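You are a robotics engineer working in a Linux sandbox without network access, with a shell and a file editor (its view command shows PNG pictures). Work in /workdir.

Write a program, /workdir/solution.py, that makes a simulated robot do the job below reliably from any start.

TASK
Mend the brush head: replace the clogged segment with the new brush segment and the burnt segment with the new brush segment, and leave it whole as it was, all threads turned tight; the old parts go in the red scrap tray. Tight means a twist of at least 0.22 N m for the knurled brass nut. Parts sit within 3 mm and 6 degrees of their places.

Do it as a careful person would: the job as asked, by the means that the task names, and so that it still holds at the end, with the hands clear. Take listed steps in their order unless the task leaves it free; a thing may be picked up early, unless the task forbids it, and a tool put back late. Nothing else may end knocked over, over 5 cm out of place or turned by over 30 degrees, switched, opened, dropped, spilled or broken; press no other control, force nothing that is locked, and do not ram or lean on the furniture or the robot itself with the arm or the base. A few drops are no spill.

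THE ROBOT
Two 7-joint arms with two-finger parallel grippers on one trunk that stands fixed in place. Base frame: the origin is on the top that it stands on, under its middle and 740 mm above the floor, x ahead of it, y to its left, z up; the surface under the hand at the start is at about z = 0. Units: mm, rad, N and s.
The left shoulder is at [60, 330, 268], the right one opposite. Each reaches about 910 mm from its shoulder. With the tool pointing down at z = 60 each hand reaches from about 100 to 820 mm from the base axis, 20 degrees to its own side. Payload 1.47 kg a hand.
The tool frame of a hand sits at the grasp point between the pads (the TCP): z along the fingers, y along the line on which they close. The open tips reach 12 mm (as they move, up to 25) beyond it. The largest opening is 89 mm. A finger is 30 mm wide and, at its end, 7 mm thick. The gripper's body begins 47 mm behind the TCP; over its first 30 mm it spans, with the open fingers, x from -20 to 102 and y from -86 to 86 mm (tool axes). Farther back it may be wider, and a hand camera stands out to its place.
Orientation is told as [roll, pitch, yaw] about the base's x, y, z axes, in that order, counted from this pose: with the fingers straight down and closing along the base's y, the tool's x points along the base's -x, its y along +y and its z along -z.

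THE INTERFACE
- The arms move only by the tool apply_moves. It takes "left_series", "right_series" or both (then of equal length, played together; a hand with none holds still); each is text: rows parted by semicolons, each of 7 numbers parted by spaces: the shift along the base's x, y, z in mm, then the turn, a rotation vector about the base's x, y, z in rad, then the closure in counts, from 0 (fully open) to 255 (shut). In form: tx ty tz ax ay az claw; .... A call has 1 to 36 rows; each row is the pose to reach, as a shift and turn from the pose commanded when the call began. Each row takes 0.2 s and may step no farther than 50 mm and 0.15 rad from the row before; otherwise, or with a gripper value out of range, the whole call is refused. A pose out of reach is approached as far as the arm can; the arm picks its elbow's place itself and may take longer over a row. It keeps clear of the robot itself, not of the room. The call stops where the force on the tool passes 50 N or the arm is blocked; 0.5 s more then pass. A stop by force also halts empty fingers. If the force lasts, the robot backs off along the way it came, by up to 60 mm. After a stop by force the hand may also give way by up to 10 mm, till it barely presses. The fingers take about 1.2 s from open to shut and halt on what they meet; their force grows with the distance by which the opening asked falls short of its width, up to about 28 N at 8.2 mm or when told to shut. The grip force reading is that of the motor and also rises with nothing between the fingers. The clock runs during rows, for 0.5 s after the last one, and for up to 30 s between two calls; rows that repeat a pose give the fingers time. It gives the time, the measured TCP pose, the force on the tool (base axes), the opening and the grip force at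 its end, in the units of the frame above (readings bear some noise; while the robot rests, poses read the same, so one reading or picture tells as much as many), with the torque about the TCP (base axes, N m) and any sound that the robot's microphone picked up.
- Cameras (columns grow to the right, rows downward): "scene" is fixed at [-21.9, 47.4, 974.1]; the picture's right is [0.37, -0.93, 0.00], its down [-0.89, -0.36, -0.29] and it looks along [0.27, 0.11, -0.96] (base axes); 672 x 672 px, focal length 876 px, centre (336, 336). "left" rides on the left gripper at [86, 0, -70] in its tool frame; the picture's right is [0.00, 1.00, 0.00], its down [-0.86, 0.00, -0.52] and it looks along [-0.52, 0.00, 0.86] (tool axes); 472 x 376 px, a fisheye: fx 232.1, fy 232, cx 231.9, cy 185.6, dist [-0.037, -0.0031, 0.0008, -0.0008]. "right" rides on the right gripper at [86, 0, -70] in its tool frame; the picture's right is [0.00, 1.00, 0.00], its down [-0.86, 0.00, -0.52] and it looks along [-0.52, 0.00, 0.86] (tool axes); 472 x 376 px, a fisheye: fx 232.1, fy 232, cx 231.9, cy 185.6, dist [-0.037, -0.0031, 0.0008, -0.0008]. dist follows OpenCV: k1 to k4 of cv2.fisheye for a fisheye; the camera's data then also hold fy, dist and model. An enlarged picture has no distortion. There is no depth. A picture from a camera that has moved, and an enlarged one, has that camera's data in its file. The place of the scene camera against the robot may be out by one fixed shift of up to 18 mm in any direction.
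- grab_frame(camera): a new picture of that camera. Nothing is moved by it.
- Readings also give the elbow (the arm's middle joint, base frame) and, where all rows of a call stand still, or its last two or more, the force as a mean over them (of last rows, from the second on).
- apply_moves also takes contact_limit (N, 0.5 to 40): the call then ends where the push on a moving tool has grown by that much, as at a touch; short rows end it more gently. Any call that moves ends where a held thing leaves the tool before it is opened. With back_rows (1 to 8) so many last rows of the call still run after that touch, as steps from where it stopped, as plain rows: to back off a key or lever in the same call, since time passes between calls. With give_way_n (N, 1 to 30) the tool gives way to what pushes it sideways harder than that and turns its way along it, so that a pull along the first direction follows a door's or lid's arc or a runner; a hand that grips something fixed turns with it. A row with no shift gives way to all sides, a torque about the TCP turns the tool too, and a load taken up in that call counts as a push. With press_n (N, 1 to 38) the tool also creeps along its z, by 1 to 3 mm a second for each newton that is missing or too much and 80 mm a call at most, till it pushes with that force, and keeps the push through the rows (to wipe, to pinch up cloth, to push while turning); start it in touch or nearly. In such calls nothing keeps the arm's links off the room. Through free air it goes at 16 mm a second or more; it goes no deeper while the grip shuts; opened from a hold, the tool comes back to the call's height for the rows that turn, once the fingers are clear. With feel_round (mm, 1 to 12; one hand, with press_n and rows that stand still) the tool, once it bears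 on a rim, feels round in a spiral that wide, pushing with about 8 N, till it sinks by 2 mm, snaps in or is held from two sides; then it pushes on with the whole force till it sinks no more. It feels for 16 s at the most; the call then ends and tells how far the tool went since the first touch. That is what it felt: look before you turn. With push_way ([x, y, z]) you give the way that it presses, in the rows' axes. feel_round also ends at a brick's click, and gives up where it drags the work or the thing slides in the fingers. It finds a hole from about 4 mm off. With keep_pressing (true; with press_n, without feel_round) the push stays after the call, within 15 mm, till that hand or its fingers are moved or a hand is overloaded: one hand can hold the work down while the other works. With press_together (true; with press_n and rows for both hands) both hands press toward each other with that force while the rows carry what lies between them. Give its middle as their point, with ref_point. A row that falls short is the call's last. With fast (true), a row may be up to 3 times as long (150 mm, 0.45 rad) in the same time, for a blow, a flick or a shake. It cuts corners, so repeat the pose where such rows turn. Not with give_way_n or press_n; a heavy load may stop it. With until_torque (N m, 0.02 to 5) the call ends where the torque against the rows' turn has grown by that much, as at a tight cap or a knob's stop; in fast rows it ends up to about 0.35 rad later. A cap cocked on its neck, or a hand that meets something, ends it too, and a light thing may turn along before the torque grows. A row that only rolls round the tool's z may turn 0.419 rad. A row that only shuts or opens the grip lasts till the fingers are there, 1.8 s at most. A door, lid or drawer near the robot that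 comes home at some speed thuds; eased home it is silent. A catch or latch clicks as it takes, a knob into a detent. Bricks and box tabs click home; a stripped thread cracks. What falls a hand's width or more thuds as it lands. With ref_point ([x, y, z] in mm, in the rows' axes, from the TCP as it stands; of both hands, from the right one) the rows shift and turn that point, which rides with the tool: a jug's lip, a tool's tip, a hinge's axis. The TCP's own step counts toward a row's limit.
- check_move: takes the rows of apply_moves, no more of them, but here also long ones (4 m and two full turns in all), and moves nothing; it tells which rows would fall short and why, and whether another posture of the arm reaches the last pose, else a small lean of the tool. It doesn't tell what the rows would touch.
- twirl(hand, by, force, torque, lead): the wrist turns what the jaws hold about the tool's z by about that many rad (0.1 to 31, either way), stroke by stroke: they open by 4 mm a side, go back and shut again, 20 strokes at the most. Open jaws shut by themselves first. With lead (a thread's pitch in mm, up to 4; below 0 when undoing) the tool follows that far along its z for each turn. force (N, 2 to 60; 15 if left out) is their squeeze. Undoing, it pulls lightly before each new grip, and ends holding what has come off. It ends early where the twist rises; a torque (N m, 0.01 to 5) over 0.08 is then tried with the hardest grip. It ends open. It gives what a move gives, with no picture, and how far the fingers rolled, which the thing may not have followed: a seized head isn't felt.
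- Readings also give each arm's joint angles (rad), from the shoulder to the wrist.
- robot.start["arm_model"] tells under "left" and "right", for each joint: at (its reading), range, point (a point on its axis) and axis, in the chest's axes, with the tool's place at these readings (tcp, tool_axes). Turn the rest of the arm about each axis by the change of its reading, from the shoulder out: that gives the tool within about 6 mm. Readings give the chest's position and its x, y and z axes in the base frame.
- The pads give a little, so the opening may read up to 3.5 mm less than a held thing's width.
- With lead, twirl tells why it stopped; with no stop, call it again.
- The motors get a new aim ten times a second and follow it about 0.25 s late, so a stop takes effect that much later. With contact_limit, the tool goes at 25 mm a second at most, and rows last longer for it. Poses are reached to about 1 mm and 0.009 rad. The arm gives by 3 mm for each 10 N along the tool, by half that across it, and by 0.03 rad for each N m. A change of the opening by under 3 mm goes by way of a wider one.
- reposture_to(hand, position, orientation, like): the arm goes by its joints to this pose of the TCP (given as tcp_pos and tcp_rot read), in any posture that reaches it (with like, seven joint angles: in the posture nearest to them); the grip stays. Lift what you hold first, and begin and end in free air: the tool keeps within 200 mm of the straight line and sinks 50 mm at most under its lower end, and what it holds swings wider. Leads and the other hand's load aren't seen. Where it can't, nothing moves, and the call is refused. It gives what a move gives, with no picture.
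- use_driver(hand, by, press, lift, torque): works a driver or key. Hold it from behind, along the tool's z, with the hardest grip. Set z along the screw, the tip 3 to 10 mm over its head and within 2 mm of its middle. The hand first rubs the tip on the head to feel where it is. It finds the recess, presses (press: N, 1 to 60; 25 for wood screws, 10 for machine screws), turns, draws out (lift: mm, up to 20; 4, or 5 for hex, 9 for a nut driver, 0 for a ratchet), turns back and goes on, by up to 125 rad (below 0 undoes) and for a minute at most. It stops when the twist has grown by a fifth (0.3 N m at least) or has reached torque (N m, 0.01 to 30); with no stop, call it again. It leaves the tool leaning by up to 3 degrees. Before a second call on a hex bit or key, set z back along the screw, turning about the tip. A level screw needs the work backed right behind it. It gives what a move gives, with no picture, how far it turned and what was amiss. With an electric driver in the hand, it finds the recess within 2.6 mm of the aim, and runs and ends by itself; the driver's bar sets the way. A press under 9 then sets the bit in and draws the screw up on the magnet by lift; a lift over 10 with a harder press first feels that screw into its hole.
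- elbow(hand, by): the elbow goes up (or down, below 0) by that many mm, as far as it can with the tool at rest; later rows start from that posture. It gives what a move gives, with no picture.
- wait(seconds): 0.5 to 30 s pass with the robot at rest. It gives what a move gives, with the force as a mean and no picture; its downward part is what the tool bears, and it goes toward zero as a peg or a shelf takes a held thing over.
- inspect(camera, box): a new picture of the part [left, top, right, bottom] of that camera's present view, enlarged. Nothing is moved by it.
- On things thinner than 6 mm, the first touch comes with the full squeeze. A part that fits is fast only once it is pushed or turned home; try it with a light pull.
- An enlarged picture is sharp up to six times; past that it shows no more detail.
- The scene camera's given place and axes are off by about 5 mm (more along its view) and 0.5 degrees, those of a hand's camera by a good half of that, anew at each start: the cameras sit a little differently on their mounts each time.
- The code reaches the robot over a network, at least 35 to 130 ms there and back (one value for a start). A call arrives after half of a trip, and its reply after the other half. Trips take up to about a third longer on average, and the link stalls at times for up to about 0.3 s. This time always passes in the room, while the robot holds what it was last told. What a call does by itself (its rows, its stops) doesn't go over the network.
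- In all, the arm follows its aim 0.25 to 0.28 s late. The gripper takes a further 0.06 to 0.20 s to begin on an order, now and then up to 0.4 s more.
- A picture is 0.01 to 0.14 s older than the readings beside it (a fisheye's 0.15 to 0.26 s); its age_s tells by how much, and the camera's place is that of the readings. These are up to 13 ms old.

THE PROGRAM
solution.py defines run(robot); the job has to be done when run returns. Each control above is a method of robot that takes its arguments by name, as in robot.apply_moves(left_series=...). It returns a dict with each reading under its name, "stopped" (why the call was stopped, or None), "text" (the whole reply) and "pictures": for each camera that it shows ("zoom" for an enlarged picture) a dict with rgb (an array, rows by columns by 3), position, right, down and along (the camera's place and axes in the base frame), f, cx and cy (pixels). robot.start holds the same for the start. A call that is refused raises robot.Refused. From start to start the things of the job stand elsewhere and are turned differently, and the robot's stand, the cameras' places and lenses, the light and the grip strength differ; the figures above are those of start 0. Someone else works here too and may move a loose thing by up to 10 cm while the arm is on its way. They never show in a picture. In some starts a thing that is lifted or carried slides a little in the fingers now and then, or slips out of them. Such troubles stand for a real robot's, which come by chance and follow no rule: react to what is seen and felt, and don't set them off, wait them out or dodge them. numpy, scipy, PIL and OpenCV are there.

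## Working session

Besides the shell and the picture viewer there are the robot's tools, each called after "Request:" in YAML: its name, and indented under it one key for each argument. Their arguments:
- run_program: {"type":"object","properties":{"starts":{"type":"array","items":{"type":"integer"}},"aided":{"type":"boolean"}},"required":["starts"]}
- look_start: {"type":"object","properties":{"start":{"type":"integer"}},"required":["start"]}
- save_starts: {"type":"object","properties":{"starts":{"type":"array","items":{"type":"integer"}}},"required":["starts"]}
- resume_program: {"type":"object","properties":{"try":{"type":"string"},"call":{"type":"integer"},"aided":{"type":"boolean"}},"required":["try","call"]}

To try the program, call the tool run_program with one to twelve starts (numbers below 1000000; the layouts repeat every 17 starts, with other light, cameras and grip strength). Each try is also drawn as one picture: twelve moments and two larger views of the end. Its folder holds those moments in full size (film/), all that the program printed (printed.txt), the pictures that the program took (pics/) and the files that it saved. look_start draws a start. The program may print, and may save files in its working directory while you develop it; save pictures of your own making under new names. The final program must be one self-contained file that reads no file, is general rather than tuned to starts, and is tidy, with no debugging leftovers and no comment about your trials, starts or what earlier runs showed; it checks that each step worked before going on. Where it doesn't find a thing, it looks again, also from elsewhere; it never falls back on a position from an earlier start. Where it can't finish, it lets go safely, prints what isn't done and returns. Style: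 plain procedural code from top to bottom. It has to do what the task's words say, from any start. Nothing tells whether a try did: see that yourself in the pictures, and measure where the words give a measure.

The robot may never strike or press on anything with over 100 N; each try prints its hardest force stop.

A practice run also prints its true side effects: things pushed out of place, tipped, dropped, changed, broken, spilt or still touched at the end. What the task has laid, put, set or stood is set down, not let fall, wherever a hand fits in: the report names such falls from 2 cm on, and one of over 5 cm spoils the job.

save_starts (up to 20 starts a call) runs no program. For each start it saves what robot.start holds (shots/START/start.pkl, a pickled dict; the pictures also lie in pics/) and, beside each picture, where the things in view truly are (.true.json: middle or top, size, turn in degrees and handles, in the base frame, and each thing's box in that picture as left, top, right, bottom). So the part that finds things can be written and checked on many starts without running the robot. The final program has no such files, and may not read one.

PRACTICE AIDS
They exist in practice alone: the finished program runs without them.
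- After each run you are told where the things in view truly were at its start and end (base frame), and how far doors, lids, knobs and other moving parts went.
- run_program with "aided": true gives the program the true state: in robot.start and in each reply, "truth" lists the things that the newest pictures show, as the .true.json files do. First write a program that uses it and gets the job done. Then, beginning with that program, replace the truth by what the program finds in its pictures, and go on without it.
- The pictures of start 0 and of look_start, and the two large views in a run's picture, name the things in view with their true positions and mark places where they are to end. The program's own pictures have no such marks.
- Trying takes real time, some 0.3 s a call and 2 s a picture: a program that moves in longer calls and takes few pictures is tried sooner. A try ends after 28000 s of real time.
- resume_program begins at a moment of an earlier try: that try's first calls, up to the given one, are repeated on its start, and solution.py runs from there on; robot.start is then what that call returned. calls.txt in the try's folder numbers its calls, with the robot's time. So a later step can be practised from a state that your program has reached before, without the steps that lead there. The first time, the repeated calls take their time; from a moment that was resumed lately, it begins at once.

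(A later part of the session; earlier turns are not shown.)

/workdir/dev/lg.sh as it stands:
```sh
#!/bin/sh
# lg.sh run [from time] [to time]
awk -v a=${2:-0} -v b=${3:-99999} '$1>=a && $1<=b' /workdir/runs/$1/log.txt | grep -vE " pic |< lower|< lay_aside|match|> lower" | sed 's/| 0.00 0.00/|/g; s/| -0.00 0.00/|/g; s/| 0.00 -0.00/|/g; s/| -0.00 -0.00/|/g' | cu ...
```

```bash
cd /workdir/dev; for s in 6013; do grep -n "FORCED" ../runs/051_start$s/log.txt; done; W=190 ./lg.sh 051_start6013 560 760 | head -120
```

```text
102:  289  FORCED DROP good segment [415.4 -276.1 95.0 | 0.00 -0.00 3.14] r 153.90
219:  571   FORCED DROP clamp disc [528.7 -294.5 161.8 | 0.00 0.00 -3.10] r 231.89
279:  687   FORCED DROP brass nut [509.1 -194.5 162.0 | 0.00 0.00 -2.74] r 158.06
  560  fit_edges blueness [541.6 -306.7 0.0 | 0.00] -> [541.0 -306.7 0.0 | 0.00] agree 0.47 
  560  locate clamp disc True [541.0 -306.7 0.0 | 0.00] 
  565  feel 30.30 5.00 8 -> False z 30.10 F [0.0, 0.0, -0.5] op 51.50
  566  close_on clamp disc True op 38.80 [541.4 -306.6 30.2 | 3.14] wrist -0.05
  566 > put_on_stud clamp disc
  566  > centre_over_stud clamp disc 54.00 0.00
  571   FORCED DROP clamp disc [528.7 -294.5 161.8 | -3.10] r 231.89
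  571   REPLY apply_moves {} stopped= None | heard: thud
  572  ! centre_over_stud Dropped dev drop
  572 ! put_on_stud Dropped dev drop
  572 > go_after clamp disc
  575 > pick_from_bench clamp disc right
  575  > search clamp disc
  578   go_to_best 24 -> [528.8 -295.1 170.0 | -3.10] wrist -0.0 span 470
  578   fit_edges blueness [530.1 -299.5 0.0 | 0.00] -> [530.0 -299.6 0.0 | 0.00] agree 1.00 
  578   locate clamp disc True [530.0 -299.6 0.0 | 0.00] 
  578  < search True
  580  go_to_best 80 -> [530.0 -299.6 29.8 | 3.14] wrist -0.1 span 471
  583  fit_edges blueness [531.2 -299.6 0.0 | 0.00] -> [530.2 -299.6 0.0 | 0.00] agree 0.43 
  583  locate clamp disc True [530.2 -299.6 0.0 | 0.00] 
  588  feel 30.30 5.00 8 -> False z 30.50 F [-0.4, -0.2, 0.2] op 52.00
  592  close_on clamp disc True op 38.60 [530.0 -300.0 29.5 | -3.14] wrist -0.06
  592 > put_on_stud clamp disc
  592  > centre_over_stud clamp disc 54.00 0.00
  600   fit_edges blueness [364.7 -131.0 111.6 | 0.58] -> [364.0 -131.5 109.2 | 0.58] agree 0.47 
  608  < centre_over_stud [365.1 -130.5 86.2 | -2.56]
  615  feel 82.23 5.00 -> True z 83.30 F [-0.5, 0.8, -0.1] op 38.60
  619  let_go clamp disc head [364.4 -130.9 54.0 | 0.00]
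  619  > sits clamp disc
  622   fit_edges blueness [364.4 -130.9 54.0 | 0.00] -> [364.4 -130.9 53.8 | 0.00] agree 0.49 
  622  < sits True
  622 < put_on_stud True
  622 > pick_from_bench washer right
  628  go_to_best 80 -> [332.4 -282.9 25.9 | 2.36] wrist -1.0 span 276
  632  fit_edges brightness [332.4 -284.9 0.0 | 0.00] -> [332.9 -285.0 0.0 | 0.00] agree 1.00 
  632  locate washer True [332.9 -285.0 0.0 | 0.00] 
  636  feel 26.40 5.00 8 -> False z 26.70 F [-0.4, -0.2, 0.2] op 41.10
  644  close_on washer True op 28.10 [332.8 -285.1 26.3 | 2.35] wrist -0.95
  644 > put_on_stud washer
  644  > centre_over_stud washer 72.00 0.00
  657  < centre_over_stud [364.4 -130.9 97.9 | -2.56]
  662  feel 93.90 5.00 -> True z 98.10 F [-0.3, 0.7, 0.2] op 28.10
  665  let_go washer head [364.4 -130.9 72.0 | 0.00]
  665  > sits washer
  668   fit_edges brightness [364.4 -130.9 72.0 | 0.00] -> [364.4 -130.9 71.5 | 0.00] agree 1.00 
  668  < sits True
  668 < put_on_stud True
  668 > pick_from_bench brass nut right
  671  go_to_best 80 -> [508.4 -194.9 26.0 | -2.75] wrist 0.1 span 468
  675  fit_edges redness [508.7 -194.7 0.0 | 0.00] -> [508.5 -194.5 0.0 | 0.00] agree 0.99 
  675  locate brass nut True [508.5 -194.5 0.0 | 0.00] 
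  680  feel 26.50 5.00 8 -> False z 27.00 F [0.1, 0.0, -0.4] op 45.50
  683  close_on brass nut True op 33.20 [508.7 -194.6 26.3 | -2.74] wrist 0.11
  683 > start_nut brass nut
  683  > centre_over_stud brass nut 89.00 2.50
  687   FORCED DROP brass nut [509.1 -194.5 162.0 | -2.74] r 158.06
  687   REPLY apply_moves {} stopped= None | heard: thud
  688  ! centre_over_stud Dropped dev drop
  688 ! start_nut Dropped dev drop
  688 > go_after brass nut
  691  > look_on_head brass nut
  715   find_on_head brass nut None ()
  715 > pick_from_bench brass nut right
  715  > search brass nut
  718   go_to_best 24 -> [508.8 -195.1 170.0 | -4.66] wrist -1.8 span 469
  718   locate brass nut False [508.8 -195.1 0.0 | 0.00] 
  729   go_to_best 24 -> [505.2 -125.2 260.0 | -1.52] wrist 1.2 span 490
  732   go_to_best 24 -> [442.3 -58.6 170.0 | -1.52] wrist 1.0 span 469
  732   fit_edges redness [442.1 -55.0 0.0 | 0.00] -> [442.6 -54.7 0.0 | 0.00] agree 1.00 
  732   fit_edges redness [442.6 -54.7 16.0 | 3.14 0.00 0.00] -> [442.9 -56.0 16.0 | 3.14 0.00 0.00] agree 0.72 
  732   locate brass nut True [442.9 -56.0 16.0 | 3.14 0.00 0.00] 
  732  < search True
  732  go_to_best 96 -> None 
  732  > take_turn left
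  743  go_to_best 96 -> None 
  743  > take_turn right
  749  go_to_best 96 -> None 
  749 ! pick_from_bench HemmedIn the brass nut could not be found and picked up
  749 > clear_way brass nut
  749  > pull_clear brass nut
  749   go_to_best 0 -> None 
  749   > take_turn left
  754   go_to_best 0 -> None 
  754  < pull_clear False
  754 < clear_way False
  754 > stand_back
```

```bash
cd /workdir/dev; grep -E "FORCED|slipped" ../runs/051_start6020/log.txt | head; W=170 ./lg.sh 051_start6020 60 420 | head -130
```

```text
  140  ! go_to_best Dropped the brass nut slipped out of the fingers
  140 ! lay_aside Dropped the brass nut slipped out of the fingers
   60  turn_nut 5.00 -> None z 81.19 tq -0.03 F [-0.2, -0.9, 0.2] wrist 2.50
   66  close_on brass nut True op 33.40 [434.7 130.9 106.6 | 0.15] wrist -2.50
   70  turn_nut 5.00 -> None z 82.39 tq 0.04 F [1.1, -0.4, 0.2] wrist 2.50
   78  close_on brass nut True op 33.80 [434.1 130.5 108.2 | 0.15] wrist -2.50
   81  turn_nut 5.00 -> None z 83.58 tq -0.04 F [1.3, 2.5, -0.5] wrist 2.50
   88  close_on brass nut True op 33.20 [434.7 130.8 109.3 | 0.15] wrist -2.50
   91  turn_nut 5.00 -> None z 84.77 tq -0.04 F [1.4, 0.0, 0.2] wrist 2.50
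   98  close_on brass nut True op 33.30 [434.3 130.8 111.0 | 0.15] wrist -2.50
  101  turn_nut 5.00 -> None z 85.97 tq -0.05 F [-0.4, 0.6, 0.6] wrist 2.50
  107  close_on brass nut True op 33.90 [434.8 130.9 112.5 | 0.15] wrist -2.50
  111  turn_nut 5.00 -> None z 87.16 tq -0.01 F [-0.9, 0.3, 2.6] wrist 2.50
  112  feel 118.16 6.00 -> True z 113.80 F [-0.6, -0.5, 0.5] op 33.90
  120  close_on brass nut True op 32.70 [434.4 130.8 113.3 | 0.15] wrist -2.50
  124  turn_nut 5.00 -> None z 88.36 tq 0.05 F [1.2, 1.8, 0.0] wrist 2.50
  125  feel 119.36 6.00 -> True z 114.60 F [0.2, 0.4, -0.4] op 32.70
  133  close_on brass nut True op 34.30 [434.6 130.7 114.1 | 0.15] wrist -2.50
  136  turn_nut 5.00 -> None z 89.55 tq -0.01 F [0.5, -0.6, -0.1] wrist 2.50
  137  feel 120.55 6.00 -> False z 120.00 F [-0.4, -0.6, -1.7] op 34.30
  137 > lay_aside brass nut left
  140  ! go_to_best Dropped the brass nut slipped out of the fingers
  140 ! lay_aside Dropped the brass nut slipped out of the fingers
  140 > go_after brass nut
  143  > look_on_head brass nut
  162   find_on_head brass nut [470.6, 139.5, 67.7] 
  162 > pick_astray brass nut
  162 ! pick_astray HemmedIn the hand cannot get at the brass nut
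  162 > clear_way brass nut
  162  > pick_from_head washer
  164   go_to_best 80 -> [434.5 130.9 97.9 | 0.39] wrist -2.3 span 424
  170   feel 98.40 5.00 8 -> False z 98.80 F [0.2, -0.4, 0.4] op 38.40
  174   close_on washer True op 26.10 [434.4 130.5 97.7 | 0.39] wrist -2.26
  174  > lay_aside washer left
  179   go_to_best 96 -> [306.5 50.9 25.9 | 0.39] wrist -1.9 span 372
  186    feel 0.90 4.00 41 -> True z 25.90 F [0.2, -0.1, 0.8] op 26.10
  191    let_go washer bench [306.5 50.9 0.0 | 0.00]
  191  > pick_from_head clamp disc
  200   go_to_best 80 -> [434.5 130.9 83.8 | 3.14] wrist 0.5 span 424
  206   feel 84.30 5.00 8 -> False z 83.80 F [0.4, 0.5, 0.0] op 51.90
  208   close_on clamp disc True op 38.50 [434.9 130.6 84.0 | 3.14] wrist 0.49
  208  > lay_aside clamp disc left
  214   go_to_best 96 -> [346.5 338.9 29.8 | -2.62] wrist 0.5 span 287
  220    feel 4.80 4.00 41 -> True z 30.60 F [-0.4, -0.4, -3.5] op 38.50
  225    let_go clamp disc bench [346.5 338.9 0.0 | 0.52]
  225  > measure_pockets
  230   fit_edges darkness [434.5 130.9 0.0 | -0.26] -> [434.2 131.0 0.0 | -0.26] agree 0.60 
  230  > look_on_head brass nut
  252   find_on_head brass nut None ()
  252 < clear_way True
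  252 > pick_from_bench brass nut left
  252  > search brass nut
  256   go_to_best 24 -> [286.9 302.1 170.0 | 0.55] wrist -2.5 span 229
  256   fit_edges redness [369.4 362.2 4.7 | 0.00] -> [369.7 362.9 4.7 | 0.00] agree 0.69 
  256   fit_edges redness [369.7 362.9 20.7 | 3.14 0.00 0.00] -> [372.8 365.1 20.7 | 3.14 0.00 0.00] agree 0.71 
  256   locate brass nut True [372.8 365.1 20.7 | 3.14 0.00 0.00] 
  256  < search True
  261  go_to_best 96 -> [377.8 377.1 33.7 | 0.00 0.95 1.18] wrist -2.1 span 321
  265  locate brass nut False [372.8 365.1 20.7 | 3.14 0.00 0.00] 
  265  > search brass nut
  273   go_to_best 24 -> [372.8 365.1 170.0 | 1.18] wrist -2.1 span 315
  273   fit_edges redness [372.1 363.0 4.7 | 0.00] -> [371.8 363.7 4.7 | 0.00] agree 0.73 
  273   fit_edges redness [371.8 363.7 20.7 | 3.14 0.00 0.00] -> [372.5 365.4 20.7 | 3.14 0.00 0.00] agree 0.82 
  273   locate brass nut True [372.5 365.4 20.7 | 3.14 0.00 0.00] 
  273  < search True
  277  go_to_best 96 -> [377.5 377.4 33.7 | 0.00 0.95 1.18] wrist -2.1 span 321
  281  locate brass nut False [372.5 365.4 20.7 | 3.14 0.00 0.00] 
  281  > search brass nut
  290   go_to_best 24 -> [372.5 365.4 170.0 | 1.17] wrist -2.1 span 315
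  290   fit_edges redness [371.6 362.8 4.7 | 0.00] -> [371.8 363.4 4.7 | 0.00] agree 0.74 
  290   fit_edges redness [371.8 363.4 20.7 | 3.14 0.00 0.00] -> [372.6 365.1 20.7 | 3.14 0.00 0.00] agree 0.82 
  290   locate brass nut True [372.6 365.1 20.7 | 3.14 0.00 0.00] 
  290  < search True
  294  go_to_best 96 -> [377.6 377.1 33.7 | 0.00 0.95 1.18] wrist -2.1 span 321
  298  locate brass nut False [372.6 365.1 20.7 | 3.14 0.00 0.00] 
  298  > search brass nut
  306   go_to_best 24 -> [372.6 365.1 170.0 | 1.18] wrist -2.1 span 315
  306   fit_edges redness [371.7 362.5 4.7 | 0.00] -> [372.0 363.4 4.7 | 0.00] agree 0.72 
  306   fit_edges redness [372.0 363.4 20.7 | 3.14 0.00 0.00] -> [372.7 365.0 20.7 | 3.14 0.00 0.00] agree 0.82 
  306   locate brass nut True [372.7 365.0 20.7 | 3.14 0.00 0.00] 
  306  < search True
  310  go_to_best 96 -> [377.7 377.1 33.7 | 0.00 0.95 1.18] wrist -2.1 span 321
  314  locate brass nut False [372.7 365.0 20.7 | 3.14 0.00 0.00] 
  314  > search brass nut
  323   go_to_best 24 -> [372.7 365.0 170.0 | 1.18] wrist -2.1 span 315
  323   fit_edges redness [372.3 362.6 4.7 | 0.00] -> [372.1 363.6 4.7 | 0.00] agree 0.74 
  323   fit_edges redness [372.1 363.6 20.7 | 3.14 0.00 0.00] -> [372.8 365.2 20.7 | 3.14 0.00 0.00] agree 0.82 
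  323   locate brass nut True [372.8 365.2 20.7 | 3.14 0.00 0.00] 
  323  < search True
  327  go_to_best 96 -> [377.8 377.3 33.7 | 0.00 0.95 1.18] wrist -2.1 span 321
  331  locate brass nut False [372.8 365.2 20.7 | 3.14 0.00 0.00] 
  331  > search brass nut
  339   go_to_best 24 -> [372.8 365.2 170.0 | 1.18] wrist -2.1 span 315
  339   fit_edges redness [372.4 362.8 4.7 | 0.00] -> [372.1 363.3 4.7 | 0.00] agree 0.73 
  339   fit_edges redness [372.1 363.3 20.7 | 3.14 0.00 0.00] -> [372.8 364.9 20.7 | 3.14 0.00 0.00] agree 0.78 
  339   locate brass nut True [372.8 364.9 20.7 | 3.14 0.00 0.00] 
  339  < search True
  344  go_to_best 96 -> [377.8 377.0 33.7 | 0.00 0.95 1.18] wrist -2.1 span 321
  347  locate brass nut False [372.8 364.9 20.7 | 3.14 0.00 0.00] 
  347  > search brass nut
  356   go_to_best 24 -> [372.8 364.9 170.0 | 1.18] wrist -2.1 span 315
  356   fit_edges redness [372.2 362.8 4.7 | 0.00] -> [372.2 363.6 4.7 | 0.00] agree 0.74 
  356   fit_edges redness [372.2 363.6 20.7 | 3.14 0.00 0.00] -> [372.9 365.2 20.7 | 3.14 0.00 0.00] agree 0.78 
  356   locate brass nut True [372.9 365.2 20.7 | 3.14 0.00 0.00] 
  356  < search True
  360  go_to_best 96 -> [377.9 377.2 33.7 | 0.00 0.95 1.18] wrist -2.1 span 321
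  364  locate brass nut False [372.9 365.2 20.7 | 3.14 0.00 0.00] 
  364  > search brass nut
  372   go_to_best 24 -> [372.9 365.2 170.0 | 1.18] wrist -2.1 span 315
  372   fit_edges redness [371.5 362.7 4.7 | 0.00] -> [371.8 363.5 4.7 | 0.00] agree 0.74 
  372   fit_edges redness [371.8 363.5 20.7 | 3.14 0.00 0.00] -> [372.6 365.1 20.7 | 3.14 0.00 0.00] agree 0.80 
  372   locate brass nut True [372.6 365.1 20.7 | 3.14 0.00 0.00] 
  372  < search True
  376  go_to_best 96 -> [377.5 377.2 33.7 | 0.00 0.95 1.18] wrist -2.1 span 321
  380  locate brass nut False [372.6 365.1 20.7 | 3.14 0.00 0.00] 
  380  > search brass nut
  388   go_to_best 24 -> [372.6 365.1 170.0 | 1.18] wrist -2.1 span 315
  388   fit_edges redness [372.2 362.7 4.7 | 0.00] -> [371.8 363.6 4.7 | 0.00] agree 0.76 
  388   fit_edges redness [371.8 363.6 20.7 | 3.14 0.00 0.00] -> [372.5 365.2 20.7 | 3.14 0.00 0.00] agree 0.78 
  388   locate brass nut True [372.5 365.2 20.7 | 3.14 0.00 0.00] 
  388  < search True
  393  go_to_best 96 -> [377.4 377.2 33.7 | 0.00 0.95 1.18] wrist -2.1 span 321
  397  locate brass nut False [372.5 365.2 20.7 | 3.14 0.00 0.00] 
  397  > search brass nut
  405   go_to_best 24 -> [372.5 365.2 170.0 | 1.18] wrist -2.1 span 314
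  405   fit_edges redness [371.1 362.8 4.7 | 0.00] -> [371.6 363.4 4.7 | 0.00] agree 0.73 
  405   fit_edges redness [371.6 363.4 20.7 | 3.14 0.00 0.00] -> [372.3 365.0 20.7 | 3.14 0.00 0.00] agree 0.80 
  405   locate brass nut True [372.3 365.0 20.7 | 3.14 0.00 0.00] 
  405  < search True
  409  go_to_best 96 -> [377.3 377.0 33.7 | 0.00 0.95 1.18] wrist -2.1 span 321
  413  locate brass nut False [372.3 365.0 20.7 | 3.14 0.00 0.00] 
  413 ! pick_from_bench HemmedIn the brass nut could not be found and picked up
```

```bash
cd /workdir/dev; W=170 ./lg.sh 051_start6021 90 420 | head -80
```

```text
   96  close_on brass nut True op 33.00 [265.0 250.2 111.0 | 1.87] wrist -2.50
   99  turn_nut 5.00 -> None z 85.97 tq -0.02 F [2.0, -1.7, -0.4] wrist 2.50
  105  close_on brass nut True op 33.50 [265.0 250.9 111.6 | 1.87] wrist -2.50
  109  turn_nut 5.00 -> None z 87.16 tq 0.00 F [3.6, 1.7, -1.1] wrist 2.50
  110  feel 118.16 6.00 -> True z 113.00 F [2.6, 1.3, -1.3] op 33.50
  118  close_on brass nut True op 33.60 [265.1 249.9 113.8 | 1.87] wrist -2.50
  121  turn_nut 5.00 -> None z 88.36 tq -0.03 F [1.3, -2.9, 0.9] wrist 2.50
  122  feel 119.36 6.00 -> True z 114.60 F [2.2, 0.0, -0.8] op 32.80
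  131  close_on brass nut True op 33.60 [265.2 249.7 114.1 | 0.00 0.01 1.87] wrist -2.50
  134  turn_nut 5.00 -> None z 89.55 tq -0.01 F [0.3, -0.3, 0.6] wrist 2.50
  135  feel 120.82 6.00 -> False z 120.80 F [-0.6, 1.6, -1.4] op 33.60
  135 > lay_aside brass nut right
  138  FORCED DROP brass nut [265.4 242.2 162.0 | 6.85] r 7.84
  140  ! go_to_best Dropped dev drop
  140 ! lay_aside Dropped dev drop
  140 > go_after brass nut
  142  > look_on_head brass nut
  160   find_on_head brass nut [264.5, 215.4, 71.1] 
  160 > pick_astray brass nut
  160 ! pick_astray HemmedIn the hand cannot get at the brass nut
  160 > clear_way brass nut
  160  > pick_from_head washer
  172   go_to_best 80 -> [264.8 250.0 97.9 | -1.57] wrist 0.3 span 615
  177   feel 98.40 5.00 8 -> False z 98.60 F [0.0, 0.3, -0.2] op 37.60
  182   close_on washer True op 27.90 [264.4 250.0 98.3 | -1.58] wrist 0.33
  182  > lay_aside washer right
  189   go_to_best 96 -> [264.8 42.0 25.9 | -2.09] wrist -0.0 span 425
  196    feel 0.90 4.00 41 -> True z 26.30 F [0.3, -0.3, -0.9] op 27.90
  200    let_go washer bench [264.8 42.0 0.0 | -0.52]
  200  > pick_from_head clamp disc
  206   go_to_best 80 -> [264.8 250.0 83.8 | -1.57] wrist 0.3 span 615
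  211   feel 84.30 5.00 8 -> False z 84.50 F [-0.5, -0.5, 1.0] op 52.30
  214   close_on clamp disc True op 40.00 [265.4 249.8 83.7 | -0.01 -0.00 -1.57] wrist 0.34
  214  > lay_aside clamp disc right
  222   go_to_best 96 -> [168.8 -14.0 29.8 | -1.57] wrist 0.3 span 334
  228    feel 4.80 4.00 41 -> True z 29.80 F [0.5, 1.7, -2.0] op 40.00
  233    let_go clamp disc bench [168.8 -14.0 0.0 | 0.00]
  233  > measure_pockets
  238   fit_edges darkness [264.8 250.0 0.0 | 0.51] -> [264.5 249.7 0.0 | 0.52] agree 0.56 
  238  > look_on_head brass nut
  259   find_on_head brass nut None ()
  259 < clear_way True
  259 > pick_from_bench brass nut right
  259  > search brass nut
  264   go_to_best 24 -> [168.8 -14.0 170.0 | 2.27] wrist -2.1 span 334
  264   fit_edges redness [168.4 -48.4 4.7 | 0.00] -> [168.2 -47.7 4.7 | 0.00] agree 0.74 
  264   fit_edges redness [168.2 -47.7 20.7 | 3.14 0.00 0.00] -> [167.1 -47.7 20.7 | 3.14 0.00 0.00] agree 0.58 
  264   locate brass nut True [167.1 -47.7 20.7 | 3.14 0.00 0.00] 
  264  < search True
  264  check_move: right hand would fall short: row 6.., 14 (row 6: joint 4 at its end (1 is at the shoulder); short by 3.0 mm and 0.105 rad; no clea
  264  check_move: right hand would fall short: row 21.., 28 (row 21: the arm would meet the robot's body; short by 14.0 mm and 0.0 rad; no clear pos
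  264  check_move: right hand would fall short: row 6.., 14 (row 6: joint 4 at its end (1 is at the shoulder); short by 8.0 mm and 0.279 rad; another
  281  go_to_best 96 -> [167.1 -60.7 33.7 | 0.00 0.95 -1.57] wrist 0.4 span 290
  283  REPLY apply_moves {} stopped= stopped in row 1 (right hand): the arm was blocked (forearm on something outside); the commanded pose is now the measured one | the r
  285 ! pick_from_bench Trouble the right hand was stopped on its way: stopped in row 1 (right hand): the arm was blocked (forearm on something outside); the commanded po
  285 > stand_back
```

```bash
cd /workdir/dev; grep -E "FORCED|slipped" ../runs/051_start6019/log.txt | head; W=150 ./lg.sh 051_start6019 130 720 | grep -v "fit_edges" | head -130
```

```text
  138  FORCED DROP brass nut [386.7 223.0 161.9 | 0.00 0.00 4.85] r 104.85
  356   ! go_to_best Dropped the washer slipped out of the fingers
  356  ! lay_aside Dropped the washer slipped out of the fingers
  130  close_on brass nut True op 33.70 [436.0 130.8 115.1 | 0.15] wrist -2.50
  133  turn_nut 5.00 -> None z 89.55 tq 0.00 F [-1.0, 0.4, -1.0] wrist 2.50
  134  feel 120.16 6.00 -> False z 119.10 F [0.3, -0.9, -0.8] op 33.70
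  134 > lay_aside brass nut left
  138  FORCED DROP brass nut [386.7 223.0 161.9 | 4.85] r 104.85
  138  REPLY apply_moves {} stopped= None | heard: thud
  139  ! go_to_best Dropped dev drop
  139 ! lay_aside Dropped dev drop
  139 > go_after brass nut
  142  > look_on_head brass nut
  160   find_on_head brass nut None ()
  160 > pick_from_bench brass nut left
  160  > search brass nut
  164   go_to_best 24 -> [267.2 150.1 170.0 | 0.55] wrist -1.9 span 274
  164   locate brass nut False [386.3 223.7 0.0 | 0.00] 
  175   go_to_best 24 -> [445.8 260.5 260.0 | 3.70] wrist 0.7 span 392
  178   go_to_best 24 -> [329.7 391.5 170.0 | 3.70] wrist 0.3 span 277
  178   locate brass nut True [322.6 395.2 16.0 | 3.14 0.00 0.00] 
  178  < search True
  178  check_move: left hand would fall short: row 5.., 14 (row 5: joint 4 at its end (1 is at the shoulder); short by 2.0 mm and 0.122 rad; no clear
  178  check_move: left hand would fall short: row 19.., 28 (row 19: joint 4 at its end (1 is at the shoulder); short by 32.0 mm and 0.0 rad; no clea
  178  check_move: left hand would fall short: row 6.., 14 (row 6: joint 4 at its end (1 is at the shoulder); short by 4.0 mm and 0.14 rad; no clear 
  178  check_move: left hand would fall short: row 21.., 28 (row 21: joint 4 at its end (1 is at the shoulder); short by 31.0 mm and 0.0 rad; no clea
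  178  check_move: left hand would fall short: row 5.., 14 (row 5: joint 2, 4 at its end (1 is at the shoulder); short by 4.0 mm and 0.157 rad; no cl
  178  check_move: left hand would fall short: row 19.., 28 (row 19: the arm would meet the robot's body; short by 21.0 mm and 0.0 rad; no clear post
  184  go_to_best 96 -> [317.6 383.2 29.0 | 0.00 0.95 -1.96] wrist 1.0 span 263
  188  locate brass nut False [322.6 395.2 16.0 | 3.14 0.00 0.00] 
  188  > search brass nut
  196   go_to_best 24 -> [322.6 395.2 170.0 | 4.32] wrist 0.9 span 271
  196   locate brass nut True [322.9 394.9 16.0 | 3.14 0.00 0.00] 
  196  < search True
  196  check_move: left hand would fall short: row 7.., 14 (row 7: joint 4 at its end (1 is at the shoulder); short by 3.0 mm and 0.175 rad; another 
  196  check_move: left hand would fall short: row 21.., 28 (row 21: joint 4 at its end (1 is at the shoulder); short by 30.0 mm and 0.0 rad; another
  196  check_move: left hand would fall short: row 5.., 14 (row 5: joint 4 at its end (1 is at the shoulder); short by 1.0 mm and 0.07 rad; no clear 
  196  check_move: left hand would fall short: row 19.., 28 (row 19: joint 4 at its end (1 is at the shoulder); short by 32.0 mm and 0.0 rad; no clea
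  201  go_to_best 96 -> [317.9 382.8 29.0 | 0.00 0.95 -1.96] wrist 1.0 span 263
  204  locate brass nut False [322.9 394.9 16.0 | 3.14 0.00 0.00] 
  204  > search brass nut
  212   go_to_best 24 -> [322.9 394.9 170.0 | 4.32] wrist 0.9 span 271
  212   locate brass nut True [322.7 395.1 16.0 | 3.14 0.00 0.00] 
  212  < search True
  212  check_move: left hand would fall short: row 7.., 14 (row 7: joint 4 at its end (1 is at the shoulder); short by 3.0 mm and 0.175 rad; another 
  212  check_move: left hand would fall short: row 21.., 28 (row 21: joint 4 at its end (1 is at the shoulder); short by 30.0 mm and 0.0 rad; another
  212  check_move: left hand would fall short: row 5.., 14 (row 5: joint 4 at its end (1 is at the shoulder); short by 1.0 mm and 0.07 rad; no clear 
  212  check_move: left hand would fall short: row 19.., 28 (row 19: joint 4 at its end (1 is at the shoulder); short by 32.0 mm and 0.0 rad; no clea
  217  go_to_best 96 -> [317.7 383.1 29.0 | 0.00 0.95 -1.96] wrist 1.0 span 263
  221  locate brass nut False [322.7 395.1 16.0 | 3.14 0.00 0.00] 
  221  > search brass nut
  229   go_to_best 24 -> [322.7 395.1 170.0 | 4.32] wrist 0.9 span 271
  229   locate brass nut True [322.7 394.8 16.0 | 3.14 0.00 0.00] 
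  229  < search True
  229  check_move: left hand would fall short: row 7.., 14 (row 7: joint 4 at its end (1 is at the shoulder); short by 3.0 mm and 0.175 rad; another 
  229  check_move: left hand would fall short: row 21.., 28 (row 21: joint 4 at its end (1 is at the shoulder); short by 30.0 mm and 0.0 rad; another
  229  check_move: left hand would fall short: row 5.., 14 (row 5: joint 4 at its end (1 is at the shoulder); short by 1.0 mm and 0.07 rad; no clear 
  229  check_move: left hand would fall short: row 19.., 28 (row 19: joint 4 at its end (1 is at the shoulder); short by 32.0 mm and 0.0 rad; no clea
  233  go_to_best 96 -> [317.7 382.8 29.0 | 0.00 0.95 -1.96] wrist 1.0 span 263
  237  locate brass nut False [322.7 394.8 16.0 | 3.14 0.00 0.00] 
  237  > search brass nut
  245   go_to_best 24 -> [322.7 394.8 170.0 | 4.32] wrist 0.9 span 271
  245   locate brass nut True [322.7 395.0 16.0 | 3.14 0.00 0.00] 
  245  < search True
  245  check_move: left hand would fall short: row 7.., 14 (row 7: joint 4 at its end (1 is at the shoulder); short by 3.0 mm and 0.175 rad; another 
  245  check_move: left hand would fall short: row 21.., 28 (row 21: joint 4 at its end (1 is at the shoulder); short by 32.0 mm and 0.0 rad; another
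  245  check_move: left hand would fall short: row 5.., 14 (row 5: joint 4 at its end (1 is at the shoulder); short by 1.0 mm and 0.087 rad; no clear
  245  check_move: left hand would fall short: row 19.., 28 (row 19: joint 4 at its end (1 is at the shoulder); short by 32.0 mm and 0.0 rad; no clea
  249  go_to_best 96 -> [317.7 383.0 29.0 | 0.00 0.95 -1.96] wrist 1.0 span 263
  253  locate brass nut False [322.7 395.0 16.0 | 3.14 0.00 0.00] 
  253  > search brass nut
  261   go_to_best 24 -> [322.7 395.0 170.0 | 4.32] wrist 0.9 span 271
  261   locate brass nut True [322.7 394.9 16.0 | 3.14 0.00 0.00] 
  261  < search True
  261  check_move: left hand would fall short: row 7.., 14 (row 7: joint 4 at its end (1 is at the shoulder); short by 3.0 mm and 0.175 rad; another 
  261  check_move: left hand would fall short: row 21.., 28 (row 21: joint 4 at its end (1 is at the shoulder); short by 31.0 mm and 0.0 rad; another
  261  check_move: left hand would fall short: row 5.., 14 (row 5: joint 4 at its end (1 is at the shoulder); short by 1.0 mm and 0.087 rad; no clear
  261  check_move: left hand would fall short: row 19.., 28 (row 19: joint 4 at its end (1 is at the shoulder); short by 32.0 mm and 0.0 rad; no clea
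  266  go_to_best 96 -> [317.8 382.9 29.0 | 0.00 0.95 -1.96] wrist 1.0 span 263
  269  locate brass nut False [322.7 394.9 16.0 | 3.14 0.00 0.00] 
  269  > search brass nut
  277   go_to_best 24 -> [322.7 394.9 170.0 | 4.32] wrist 0.9 span 271
  277   locate brass nut True [322.4 395.2 16.0 | 3.14 0.00 0.00] 
  277  < search True
  277  check_move: left hand would fall short: row 7.., 14 (row 7: joint 4 at its end (1 is at the shoulder); short by 3.0 mm and 0.175 rad; another 
  277  check_move: left hand would fall short: row 21.., 28 (row 21: joint 4 at its end (1 is at the shoulder); short by 31.0 mm and 0.0 rad; another
  277  check_move: left hand would fall short: row 5.., 14 (row 5: joint 4 at its end (1 is at the shoulder); short by 1.0 mm and 0.087 rad; no clear
  277  check_move: left hand would fall short: row 19.., 28 (row 19: joint 4 at its end (1 is at the shoulder); short by 32.0 mm and 0.0 rad; no clea
  282  go_to_best 96 -> [317.4 383.2 29.0 | 0.00 0.95 -1.96] wrist 1.0 span 263
  285  locate brass nut False [322.4 395.2 16.0 | 3.14 0.00 0.00] 
  285  > search brass nut
  293   go_to_best 24 -> [322.4 395.2 170.0 | 4.32] wrist 0.9 span 270
  293   locate brass nut True [322.8 395.2 16.0 | 3.14 0.00 0.00] 
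  293  < search True
  293  check_move: left hand would fall short: row 7.., 14 (row 7: joint 4 at its end (1 is at the shoulder); short by 3.0 mm and 0.175 rad; another 
  293  check_move: left hand would fall short: row 21.., 28 (row 21: joint 4 at its end (1 is at the shoulder); short by 31.0 mm and 0.0 rad; another
  293  check_move: left hand would fall short: row 5.., 14 (row 5: joint 4 at its end (1 is at the shoulder); short by 1.0 mm and 0.087 rad; no clear
  293  check_move: left hand would fall short: row 19.., 28 (row 19: joint 4 at its end (1 is at the shoulder); short by 32.0 mm and 0.0 rad; no clea
  298  go_to_best 96 -> [317.8 383.2 29.0 | 0.00 0.95 -1.96] wrist 1.0 span 263
  302  locate brass nut False [322.8 395.2 16.0 | 3.14 0.00 0.00] 
  302  > search brass nut
  310   go_to_best 24 -> [322.8 395.2 170.0 | 4.32] wrist 0.9 span 271
  310   locate brass nut True [322.4 394.8 16.0 | 3.14 0.00 0.00] 
  310  < search True
  310  check_move: left hand would fall short: row 7.., 14 (row 7: joint 4 at its end (1 is at the shoulder); short by 3.0 mm and 0.175 rad; another 
  310  check_move: left hand would fall short: row 21.., 28 (row 21: joint 4 at its end (1 is at the shoulder); short by 32.0 mm and 0.0 rad; another
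  310  check_move: left hand would fall short: row 5.., 14 (row 5: joint 4 at its end (1 is at the shoulder); short by 1.0 mm and 0.087 rad; no clear
  310  check_move: left hand would fall short: row 19.., 28 (row 19: joint 4 at its end (1 is at the shoulder); short by 32.0 mm and 0.0 rad; no clea
  314  go_to_best 96 -> [317.4 382.8 29.0 | 0.00 0.95 -1.96] wrist 1.0 span 263
  318  locate brass nut False [322.4 394.8 16.0 | 3.14 0.00 0.00] 
  318  > search brass nut
  326   go_to_best 24 -> [322.4 394.8 170.0 | 4.32] wrist 0.9 span 270
  326   locate brass nut True [322.7 395.0 16.0 | 3.14 0.00 0.00] 
  326  < search True
  326  check_move: left hand would fall short: row 7.., 14 (row 7: joint 4 at its end (1 is at the shoulder); short by 3.0 mm and 0.175 rad; another 
  326  check_move: left hand would fall short: row 21.., 28 (row 21: joint 4 at its end (1 is at the shoulder); short by 32.0 mm and 0.0 rad; another
  326  check_move: left hand would fall short: row 5.., 14 (row 5: joint 4 at its end (1 is at the shoulder); short by 1.0 mm and 0.087 rad; no clear
  326  check_move: left hand would fall short: row 19.., 28 (row 19: joint 4 at its end (1 is at the shoulder); short by 32.0 mm and 0.0 rad; no clea
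  330  go_to_best 96 -> [317.7 383.0 29.0 | 0.00 0.95 -1.96] wrist 1.0 span 263
  334  locate brass nut False [322.7 395.0 16.0 | 3.14 0.00 0.00] 
  334 ! pick_from_bench HemmedIn the brass nut could not be found and picked up
  334 > clear_way brass nut
  334  > pick_from_head washer
  343   go_to_best 80 -> [435.8 130.4 97.9 | 2.75] wrist 0.1 span 425
  348   feel 98.40 5.00 8 -> False z 98.70 F [-0.3, 0.5, 0.3] op 38.10
  351   close_on washer True op 26.10 [435.3 130.5 97.5 | 2.75] wrist 0.09
  351  > lay_aside washer left
  354   REPLY apply_moves {} stopped= stopped in row 11 (left hand): the held thing left the tool; the commanded pose is now the measured one | 
  356   ! go_to_best Dropped the washer slipped out of the fingers
  356  ! lay_aside Dropped the washer slipped out of the fingers
  356  > go_after washer
  360   > look_on_head washer
  385    find_on_head washer [421.2, 100.6, 63.1] 
```

```bash
cd /workdir/dev; ls ../runs/051_start6019/ | grep pkl | head -20 | tr '\n' ' '; echo; ls ../runs/051_start6020/ | grep pkl | head -24| tr '\n' ' '; cat pk.py t9.py; cat vision.py
```

```text
s001_survey.pkl s002_survey.pkl s003_survey.pkl s004_survey.pkl s005_survey.pkl s006_look_on_head.pkl s007_look_on_head.pkl s008_look_on_head.pkl s009_look_closely.pkl s010_search.pkl s011_look_closely.pkl s012_pick_from_bench.pkl s013_look_closely.pkl s014_pick_from_bench.pkl s015_look_closely.pkl s016_pick_from_bench.pkl s017_look_closely.pkl s018_pick_from_bench.pkl s019_look_closely.pkl s020_pick_from_bench.pkl 
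s001_survey.pkl s002_survey.pkl s003_survey.pkl s004_survey.pkl s005_survey.pkl s006_look_on_head.pkl s007_look_on_head.pkl s008_look_on_head.pkl s009_measure_pockets.pkl s010_look_on_head.pkl s011_look_on_head.pkl s012_look_on_head.pkl s013_look_closely.pkl s014_pick_from_bench.pkl s015_look_closely.pkl s016_pick_from_bench.pkl s017_look_closely.pkl s018_pick_from_bench.pkl s019_look_closely.pkl s020_pick_from_bench.pkl s021_look_closely.pkl s022_pick_from_bench.pkl s023_look_closely.pkl s024_pick_from_bench.pkl import sys,pickle,glob,os,numpy as np
from PIL import Image, ImageDraw
def montage(ims,labels,cols,W=0):
    ims=[Image.fromarray(np.asarray(i,np.uint8)) for i in ims]
    if W: ims=[i.resize((W,int(i.height*W/i.width)),Image.LANCZOS) for i in ims]
    w=max(i.width for i in ims); h=max(i.height for i in ims)
    m=Image.new('RGB',(w*cols,h*((len(ims)+cols-1)//cols)))
    for k,(i,l) in enumerate(zip(ims,labels)):
        ImageDraw.Draw(i).text((3,3),l,fill=(255,255,0)); m.paste(i,(w*(k%cols),h*(k//cols)))
    return m
if __name__=='__main__':
    out,cols=sys.argv[1],int(sys.argv[2]); fs=sys.argv[3:]
    montage([pickle.load(open(f,'rb'))['pic']['rgb'] for f in fs],[f.split('/')[-2][:3]+' '+os.path.basename(f)[:-4] for f in fs],cols,int(os.environ.get('W',0))).save(out)
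exec(open('/workdir/dev/off.py').read())
ims,labs=[],[]
for n in sys.argv[2:]:
    f=glob.glob(R+n+'*')[0]; d=pickle.load(open(f,'rb')); state.update(d['state']); p=load(f)
    for q in state['parts']: q.update(KINDS[q['name']])
    part=next(q for q in state['parts'] if q['name']==sys.argv[1]); part['fallen']=True; part['pose']=part['pose'] if '045' not in n else state['head']
    im=p['rgb'].copy()
    for q,pose,_ in sightings(part,p,part['pose'],120,True):
        print(n,round(q,2),pose,'r',round(gap(pose,state['head'])))
        for s,_ in part['pieces']: cv2.polylines(im,[cv2.convexHull(project(p,placed(s,pose)).astype(np.int32))],True,(255,255,0),1)
    ims.append(im); labs.append(n)
montage(ims,labs,4,400).save('/workdir/pics/a.png')
# ---------------------------------------------------------------- pictures
COLOURS = ("mat", "red", "orange", "brass", "blue", "grey", "dark")
MAT_COLOUR = np.array([0.78, 1.0, 0.79])


def ramp(values, low, high):
    return np.clip((values - low) / (high - low), 0.0, 1.0)


def white_balance(rgb):
    """The gains that undo a camera's colour cast, from the green mat in one of its pictures."""
    r, g, b = np.moveaxis(rgb.astype(float), 2, 0)
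    mat = (r + b < 1.8 * g) & (r < 1.1 * g) & (g > 50)
    if mat.mean() < 0.05:
        return np.ones(3)
    gains = MAT_COLOUR / np.median(rgb[mat], axis=0)
    return gains / gains[1]


def colour_maps(rgb, gains):
    """How much each pixel looks like each material (0 to 1), and plain shades to find edges in."""
    rgb = np.minimum(rgb * gains, 255 * gains.min()).astype(np.float32)
    r, g, b = np.moveaxis(rgb, 2, 0)
    smooth = cv2.GaussianBlur(rgb, (0, 0), 1.0)
    hue, _, value = np.moveaxis(cv2.cvtColor(smooth, cv2.COLOR_RGB2HSV), 2, 0)
    hue = (hue + 60) % 360 - 60
    strength = (value - smooth.min(axis=2)) / (value + 12)

    def band(low, high, least):
        return ramp(hue, low - 3, low + 3) * ramp(-hue, -high - 3, -high + 3) * ramp(strength, least - 0.06, least + 0.06)

    level = np.percentile(value, 75)
    maps = {"mat": band(70, 160, 0.11) * ramp(value, 0.2 * level, 0.32 * level),
            "red": band(-20, 7, 0.33) * ramp(value, 0.25 * level, 0.4 * level),
            "orange": band(9, 31, 0.4), "brass": band(31, 58, 0.36), "blue": band(205, 250, 0.33)}
    maps["grey"] = np.clip(1 - sum(maps.values()), 0, 1)
    maps["dark"] = maps["grey"] * ramp(-value, -1.0 * level, -0.75 * level)
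    maps["black"] = ramp(-value, -0.6 * level, -0.45 * level)
    maps.update(seen=np.ones_like(value), value=value, brightness=np.sqrt(b + g) / 10,
                darkness=-np.sqrt(r + g + b) / 12, blueness=(b - r) / (b + r + 30), redness=2 * (r - g) / (r + g + 30))
    return maps


def paint(image, picture, solid, value):
    cv2.fillConvexPoly(image, cv2.convexHull(project(picture, solid).astype(np.int32)), float(value))


def masked(picture, solids):
    """The picture with what these solids hide counted as unseen."""
    maps, seen = dict(picture["maps"]), np.ones_like(picture["maps"]["seen"])
    for solid in solids:
        paint(seen, picture, solid, 0)
    for name in (*COLOURS, "seen"):
        maps[name] = maps[name] * seen
    return {**picture, "maps": maps}


def prepared(picture, hand=None, load=()):
    """The picture with its colour maps; a hand's picture without its own fingers and their load."""
    picture = {**picture, "hand": hand, "maps": colour_maps(picture["rgb"], state["gains"][hand or "scene"])}
    if hand is None:
        return picture
    pose = np.r_[state["reply"][f"{hand}_tcp_pos"], state["reply"][f"{hand}_tcp_rot"]]
    picture["tool"] = turn_of(pose[3:])
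    return masked(picture, [placed(solid, pose) for solid in [*finger_solids(state["reply"][f"{hand}_opening"]), *load]])


def photo(camera=None):
    camera, part = camera or state["hand"], state["held"]
    picture = state["robot"].grab_frame(camera=camera)["pictures"][camera]
    load = [placed(solid, pose_of(np.linalg.inv(part["grip"]))) for solid, _ in part["pieces"]] if part else []
    return prepared(picture, None if camera == "scene" else camera, load)


def close_up(point, radius):
    """An enlarged picture by the hand at work that shows about `radius` mm round the point."""
    hand = state["hand"]
    lens = {**state["robot"].start["pictures"][hand], "hand": None}
    then = np.r_[state["robot"].start[f"{hand}_tcp_pos"], state["robot"].start[f"{hand}_tcp_rot"]]
    point = (frame(then) @ np.linalg.inv(frame(measured())) @ np.r_[point[:3], 1])[:3]
    half = int(np.clip(lens["f"] * np.arctan(radius / np.linalg.norm(point - lens["position"])), 45, 130))
    size = np.array(lens["rgb"].shape[1::-1])
    x, y = np.clip(project(lens, point), half, size - half).astype(int).tolist()
    reply = state["robot"].inspect(camera=hand, box=[x - half, y - half, x + half, y + half])
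    return prepared(reply["pictures"]["zoom"], hand)


def camera_of(picture, mount=None):
    """The camera's place and axes, corrected by how it really sits on the hand."""
    position, axes = picture["position"], np.array([picture[k] for k in ("right", "down", "along")])
    if picture["hand"] is None:
        return position, axes
    mount = state["mount"][picture["hand"]] if mount is None else mount
    turn = Rotation.from_rotvec(picture["tool"] @ mount[3:]).as_matrix()
    return position + picture["tool"] @ mount[:3], axes @ turn.T


def project(picture, points, mount=None):
    position, axes = camera_of(picture, mount)
    local = (np.asarray(points, float) - position) @ axes.T
    side = np.maximum(np.hypot(local[..., 0], local[..., 1]), 1e-9)
    angle = np.arctan2(side, local[..., 2])
    if picture.get("model") == "fisheye":
        radius = angle * (1 + sum(k * angle ** (2 * n + 2) for n, k in enumerate(picture["dist"])))
    else:
        radius = np.tan(np.minimum(angle, 1.45))
    focal = np.array([picture["f"], picture.get("fy", picture["f"])])
    pixels = local[..., :2] * (radius / side)[..., None] * focal + [picture["cx"], picture["cy"]]
    return np.where(angle[..., None] < 1.4, pixels, -1e4)


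def sample(image, pixels):
    pixels = np.asarray(pixels, np.float32) - 0.5
    return cv2.remap(image, pixels[..., 0], pixels[..., 1], cv2.INTER_LINEAR, borderValue=0)


def edges_of(picture, solid, shade, colour, pose, reach, mount=None):
    """Look for a convex solid's outline within reach (mm) of where the pose puts it.

    Returns the solid's points on the outline, the pixels found, the normals and the weights."""
    corners = project(picture, placed(solid, pose), mount)
    hull = cv2.convexHull(corners.astype(np.float32), returnPoints=False).ravel()
    loop = np.r_[hull, hull[0]]
    length = np.r_[0, np.cumsum(np.linalg.norm(np.diff(corners[loop], axis=0), axis=1))]
    stations = np.linspace(0, length[-1], 100, endpoint=False) + length[-1] / 200
    side = np.searchsorted(length, stations) - 1
    points = np.stack([np.interp(stations, length, solid[loop, k]) for k in range(3)], axis=1)
    pixels = project(picture, placed(points, pose), mount)
    along = corners[loop[side + 1]] - corners[loop[side]]
    along /= np.linalg.norm(along, axis=1, keepdims=True)
    normals = along[:, ::-1] * [1, -1]
    normals *= np.sign(np.sum(normals * (pixels - corners[hull].mean(axis=0))))
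    reach *= picture["f"] / np.linalg.norm(pose[:3] - picture["position"])
    offsets = np.arange(-reach - 2, reach + 2.01, 0.25)
    lines = pixels[:, None] + offsets[:, None] * normals[:, None]
    profile = sum(sample(picture["maps"][shade], lines + k * along[:, None]) for k in (-1.5, 0, 1.5)) / 3
    fall = -gaussian_filter1d(profile, 3.5, axis=1, order=1, mode="nearest")
    best = np.argmax(fall * np.exp(-0.5 * (offsets / reach) ** 2), axis=1)
    rows = np.arange(len(best))
    for _ in range(3):
        best = np.clip(best, 1, len(offsets) - 2)
        best = best + np.sign(fall[rows, best + 1] - fall[rows, best - 1]).astype(int) * (
            np.maximum(fall[rows, best + 1], fall[rows, best - 1]) > fall[rows, best])
    size = np.array(picture["rgb"].shape[1::-1])
    inside = np.all((lines > 2) & (lines < size - 2), axis=(1, 2)) & (np.abs(offsets[best]) < reach + 1)
    weights = ramp(fall[rows, best], 0.002, 0.012) * inside * sample(picture["maps"]["seen"], lines).min(axis=1)
    pixels = pixels + offsets[best, None] * normals
    return points, pixels, normals, weights * sample(picture["maps"][colour], (pixels - 3.5 * normals)[None])[0]


def fit_edges(pictures, model, pose, free, reaches, mount=None):
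    """Refine the free ones of the pose's six numbers (and the mount, if given) on the model's outlines.

    The model lists (solid, shade, colour). Returns the pose, the mount and the share of edges that agree."""
    def unpack(x):
        moved = np.array(pose, float)
        moved[free] = x[:len(free)]
        return moved, (None if mount is None else x[len(free):])

    def misses(x, found):
        moved, sitting = unpack(x)
        return np.concatenate([weights * np.sum((project(picture, placed(points, moved), sitting) - pixels) * normals, axis=1)
                               for picture, points, pixels, normals, weights in found])

    def cost(x, found, scale):
        prior = [] if mount is None else x[len(free):] / [3, 3, 3, 0.005, 0.005, 0.005]
        return np.r_[scale * np.arctan(misses(x, found) / scale), prior]

    x = np.r_[np.array(pose, float)[free], [] if mount is None else mount]
    for reach in reaches:
        moved, sitting = unpack(x)
        found = [(picture, *edges_of(picture, *piece, moved, reach, sitting)) for picture in pictures for piece in model]
        x = least_squares(cost, x, args=(found, max(0.8, reach)), x_scale="jac", max_nfev=12).x
    weights = np.concatenate([item[4] for item in found])
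    agree = np.mean((np.abs(misses(x, found)) < weights) & (weights > 0.2))
    return *unpack(x), agree


def plan_view(picture, centre, z, half, step=1.0):
    """For a square of the level plane at height z (rows along y), where each point lies in the picture."""
    ticks = np.arange(-half, half + step / 2, step)
    x, y = np.meshgrid(centre[0] + ticks, centre[1] + ticks)
    return np.dstack([x, y]), project(picture, np.dstack([x, y, np.full_like(x, z)]))


def disc_mean(image, radius):
    ticks = np.arange(-int(radius), int(radius) + 1)
    kernel = (np.hypot(*np.meshgrid(ticks, ticks)) <= radius).astype(np.float32)
    return cv2.filter2D(image, -1, kernel / kernel.sum(), borderType=cv2.BORDER_CONSTANT)


def peaks(score, grid, least, apart):
    """The best places of a score, best first, each at least `apart` mm from the others."""
    found, score = [], score.copy()
    while score.max() > least and len(found) < 40:
        near = np.linalg.norm(grid - grid.reshape(-1, 2)[score.argmax()], axis=2) < apart
        found.append(grid[near & (score > 0.9 * score.max())].mean(axis=0))
        score[near] = 0
    return found


def blobs(picture, colour, radius, z, centre, reach, fill=0.5):
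    """Places within reach of the centre where a patch of this colour and radius has mat or tray round it."""
    step = 3.0
    grid, pixels = plan_view(picture, centre, z, reach + radius + 40, step)
    shade = sample(picture["maps"][colour], pixels)
    ground = sample(picture["maps"]["mat"] + picture["maps"]["red"] * (colour != "red"), pixels)
    inner, outer = disc_mean(shade, 0.8 * radius / step), disc_mean(shade, (radius + 40) / step)
    score = (inner - outer) * (inner > fill) * (disc_mean(ground, (radius + 40) / step) > 0.12)
    return peaks(score * (np.abs(grid - centre[:2]).max(axis=2) < reach), grid, fill / 2, 2 * radius)


def match(picture, pieces, xy, turns, slack=16, mirrors=0.0):
    """The resting pose near xy whose outline and colours fit the picture best, and how well (1 at best).

    Also returns, for each of the turns, its score followed by its best pose."""
    corners = np.concatenate([solid for solid, _ in pieces])
    eye = camera_of(picture)[0]
    z = 0.5 * corners[:, 2].max()
    size = int(np.linalg.norm(corners - [0, 0, z], axis=1).max() * 1.5) + 6
    _, pixels = plan_view(picture, xy, z, size + slack)
    view = {name: sample(picture["maps"][name], pixels) for name in (*COLOURS, "seen")}
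    evidence = {colour: 1.3 * view[colour] - 0.3 * view["seen"] - 0.7 * view["mat"] for _, colour in pieces}
    best, fits = (-np.inf,), []
    for turn in turns:
        turned = placed(corners, np.r_[0, 0, 0, turn])
        middle = (turned.min(axis=0) + turned.max(axis=0))[:2] / 2
        pose = np.r_[xy - middle, -turned[:, 2].min() if any(turn[:2]) else 0.0, turn]
        masks = {colour: np.zeros((2 * size + 1,) * 2, np.float32) for colour in evidence}
        for solid, colour in sorted(pieces, key=lambda piece: placed(piece[0], pose)[:, 2].mean()):
            points = placed(solid, pose)
            rays = points[points[:, 2] >= mirrors * points[:, 2].max() - 0.01] - eye
            flat = eye[:2] + rays[:, :2] * (z - eye[2]) / rays[:, 2:] - xy + size
            hull = cv2.convexHull(np.round(flat * 16).astype(np.int32))
            for name, mask in masks.items():
                cv2.fillConvexPoly(mask, hull, float(name == colour), shift=4)
        score = sum(cv2.matchTemplate(evidence[name], mask, cv2.TM_CCORR) for name, mask in masks.items())
        _, top, _, (x, y) = cv2.minMaxLoc(score)
        pose[:2] += [x - slack, y - slack]
        fits.append([top, *pose])
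        if top > best[0]:
            best = (top, pose, sum(masks.values()), x, y)
    top, pose, body, x, y = best
    halo = cv2.dilate(body, np.ones((13, 13))) > cv2.dilate(body, np.ones((5, 5)))
    spill = view[pieces[0][1]][y:y + len(body), x:x + len(body)][halo].mean()
    return pose, top / body.sum() - spill, np.array(fits)
```

```bash
cd /workdir/dev; W=400 python3 pk.py ../pics/a.png 4 ../runs/051_start6019/s011* ../runs/051_start6019/s012* ../runs/051_start6020/s013* ../runs/051_start6020/s014* ../runs/051_start6021/s013* ../runs/051_start6013/s0{1,2}*look_closely* ; cat off.py; ls ../runs/051_start6013 | tail -12
```

```text
import sys,glob,pickle,time
sys.path.insert(0,'/workdir/dev')
from pk import montage
exec(open('/workdir/dev/clean.py').read())
state.update(empty=[],way_out=[],mount={'left':np.zeros(6),'right':np.zeros(6)},parts=[],held=None)
np.set_printoptions(precision=2,suppress=True,linewidth=160)
R='/workdir/runs/'
def load(f):
    d=pickle.load(open(f,'rb')); h=d['hand'] if d['pic']['rgb'].shape[0]!=672 else None
    state['reply']={f'{h}_tcp_pos':d['pose'][:3],f'{h}_tcp_rot':d['pose'][3:],f'{h}_opening':d['op']}
    if 'mount' in d: state['mount']=d['mount']
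    if d.get('head') is not None: state['head']=d['head']
    import os
    wide=[g for g in sorted(glob.glob(os.path.dirname(f)+'/s*.pkl')) if any(t in g for t in ('survey','scrap','follow'))]
    w=next((e for e in (pickle.load(open(g,'rb')) for g in wide) if e['hand']==d['hand']),d)
    state['gains']={h or 'scene':white_balance(w['pic']['rgb'])}
    p=prepared(d['pic'],h); p.update(tcp=d['pose'],truth=d.get('truth') or [],file=f,op=d['op']); return p
def L(run,n): return load(glob.glob(R+f'{run}/s{n:03d}*')[0])
def tr(p,name): return [t for t in p['truth'] if name in t['name'] and 'centre' in t]
def draw(p,model,pose,S=2,mount=None,found=True):
    im=cv2.resize(p['rgb'],None,fx=S,fy=S,interpolation=cv2.INTER_CUBIC)
    for piece in model:
        c=cv2.convexHull(project(p,placed(piece[0],pose),mount).astype(np.float32))
        cv2.polylines(im,[np.round((c*S-.5)*16).astype(np.int32)],True,(0,255,255),1,cv2.LINE_AA,4)
        if found and len(piece)==3:
            pts,pix,n,w=edges_of(p,*piece,pose,1.5,mount)
            for a,b in zip(pix,w):
                if b>0.2: cv2.circle(im,tuple(np.round(a*S-.5).astype(int)),1,(255,0,255),-1)
    return im
def classes(p):
    m=p['maps']; col=dict(mat=(0,120,0),red=(255,0,0),orange=(255,130,0),brass=(255,255,0),blue=(0,0,255),dark=(60,60,60))
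    im=sum(m[k][...,None]*np.array(v) for k,v in col.items())+(m['grey']-m['dark'])[...,None]*220
    return np.clip(im,0,255).astype(np.uint8)
s029_centre_over_stud.pkl
s030_sits.pkl
s031_pick_from_bench.pkl
s032_sits.pkl
s033_pick_from_bench.pkl
s034_look_on_head.pkl
s035_look_on_head.pkl
s036_look_on_head.pkl
s037_look_closely.pkl
s038_search.pkl
s039_look_closely.pkl
solution.py
```

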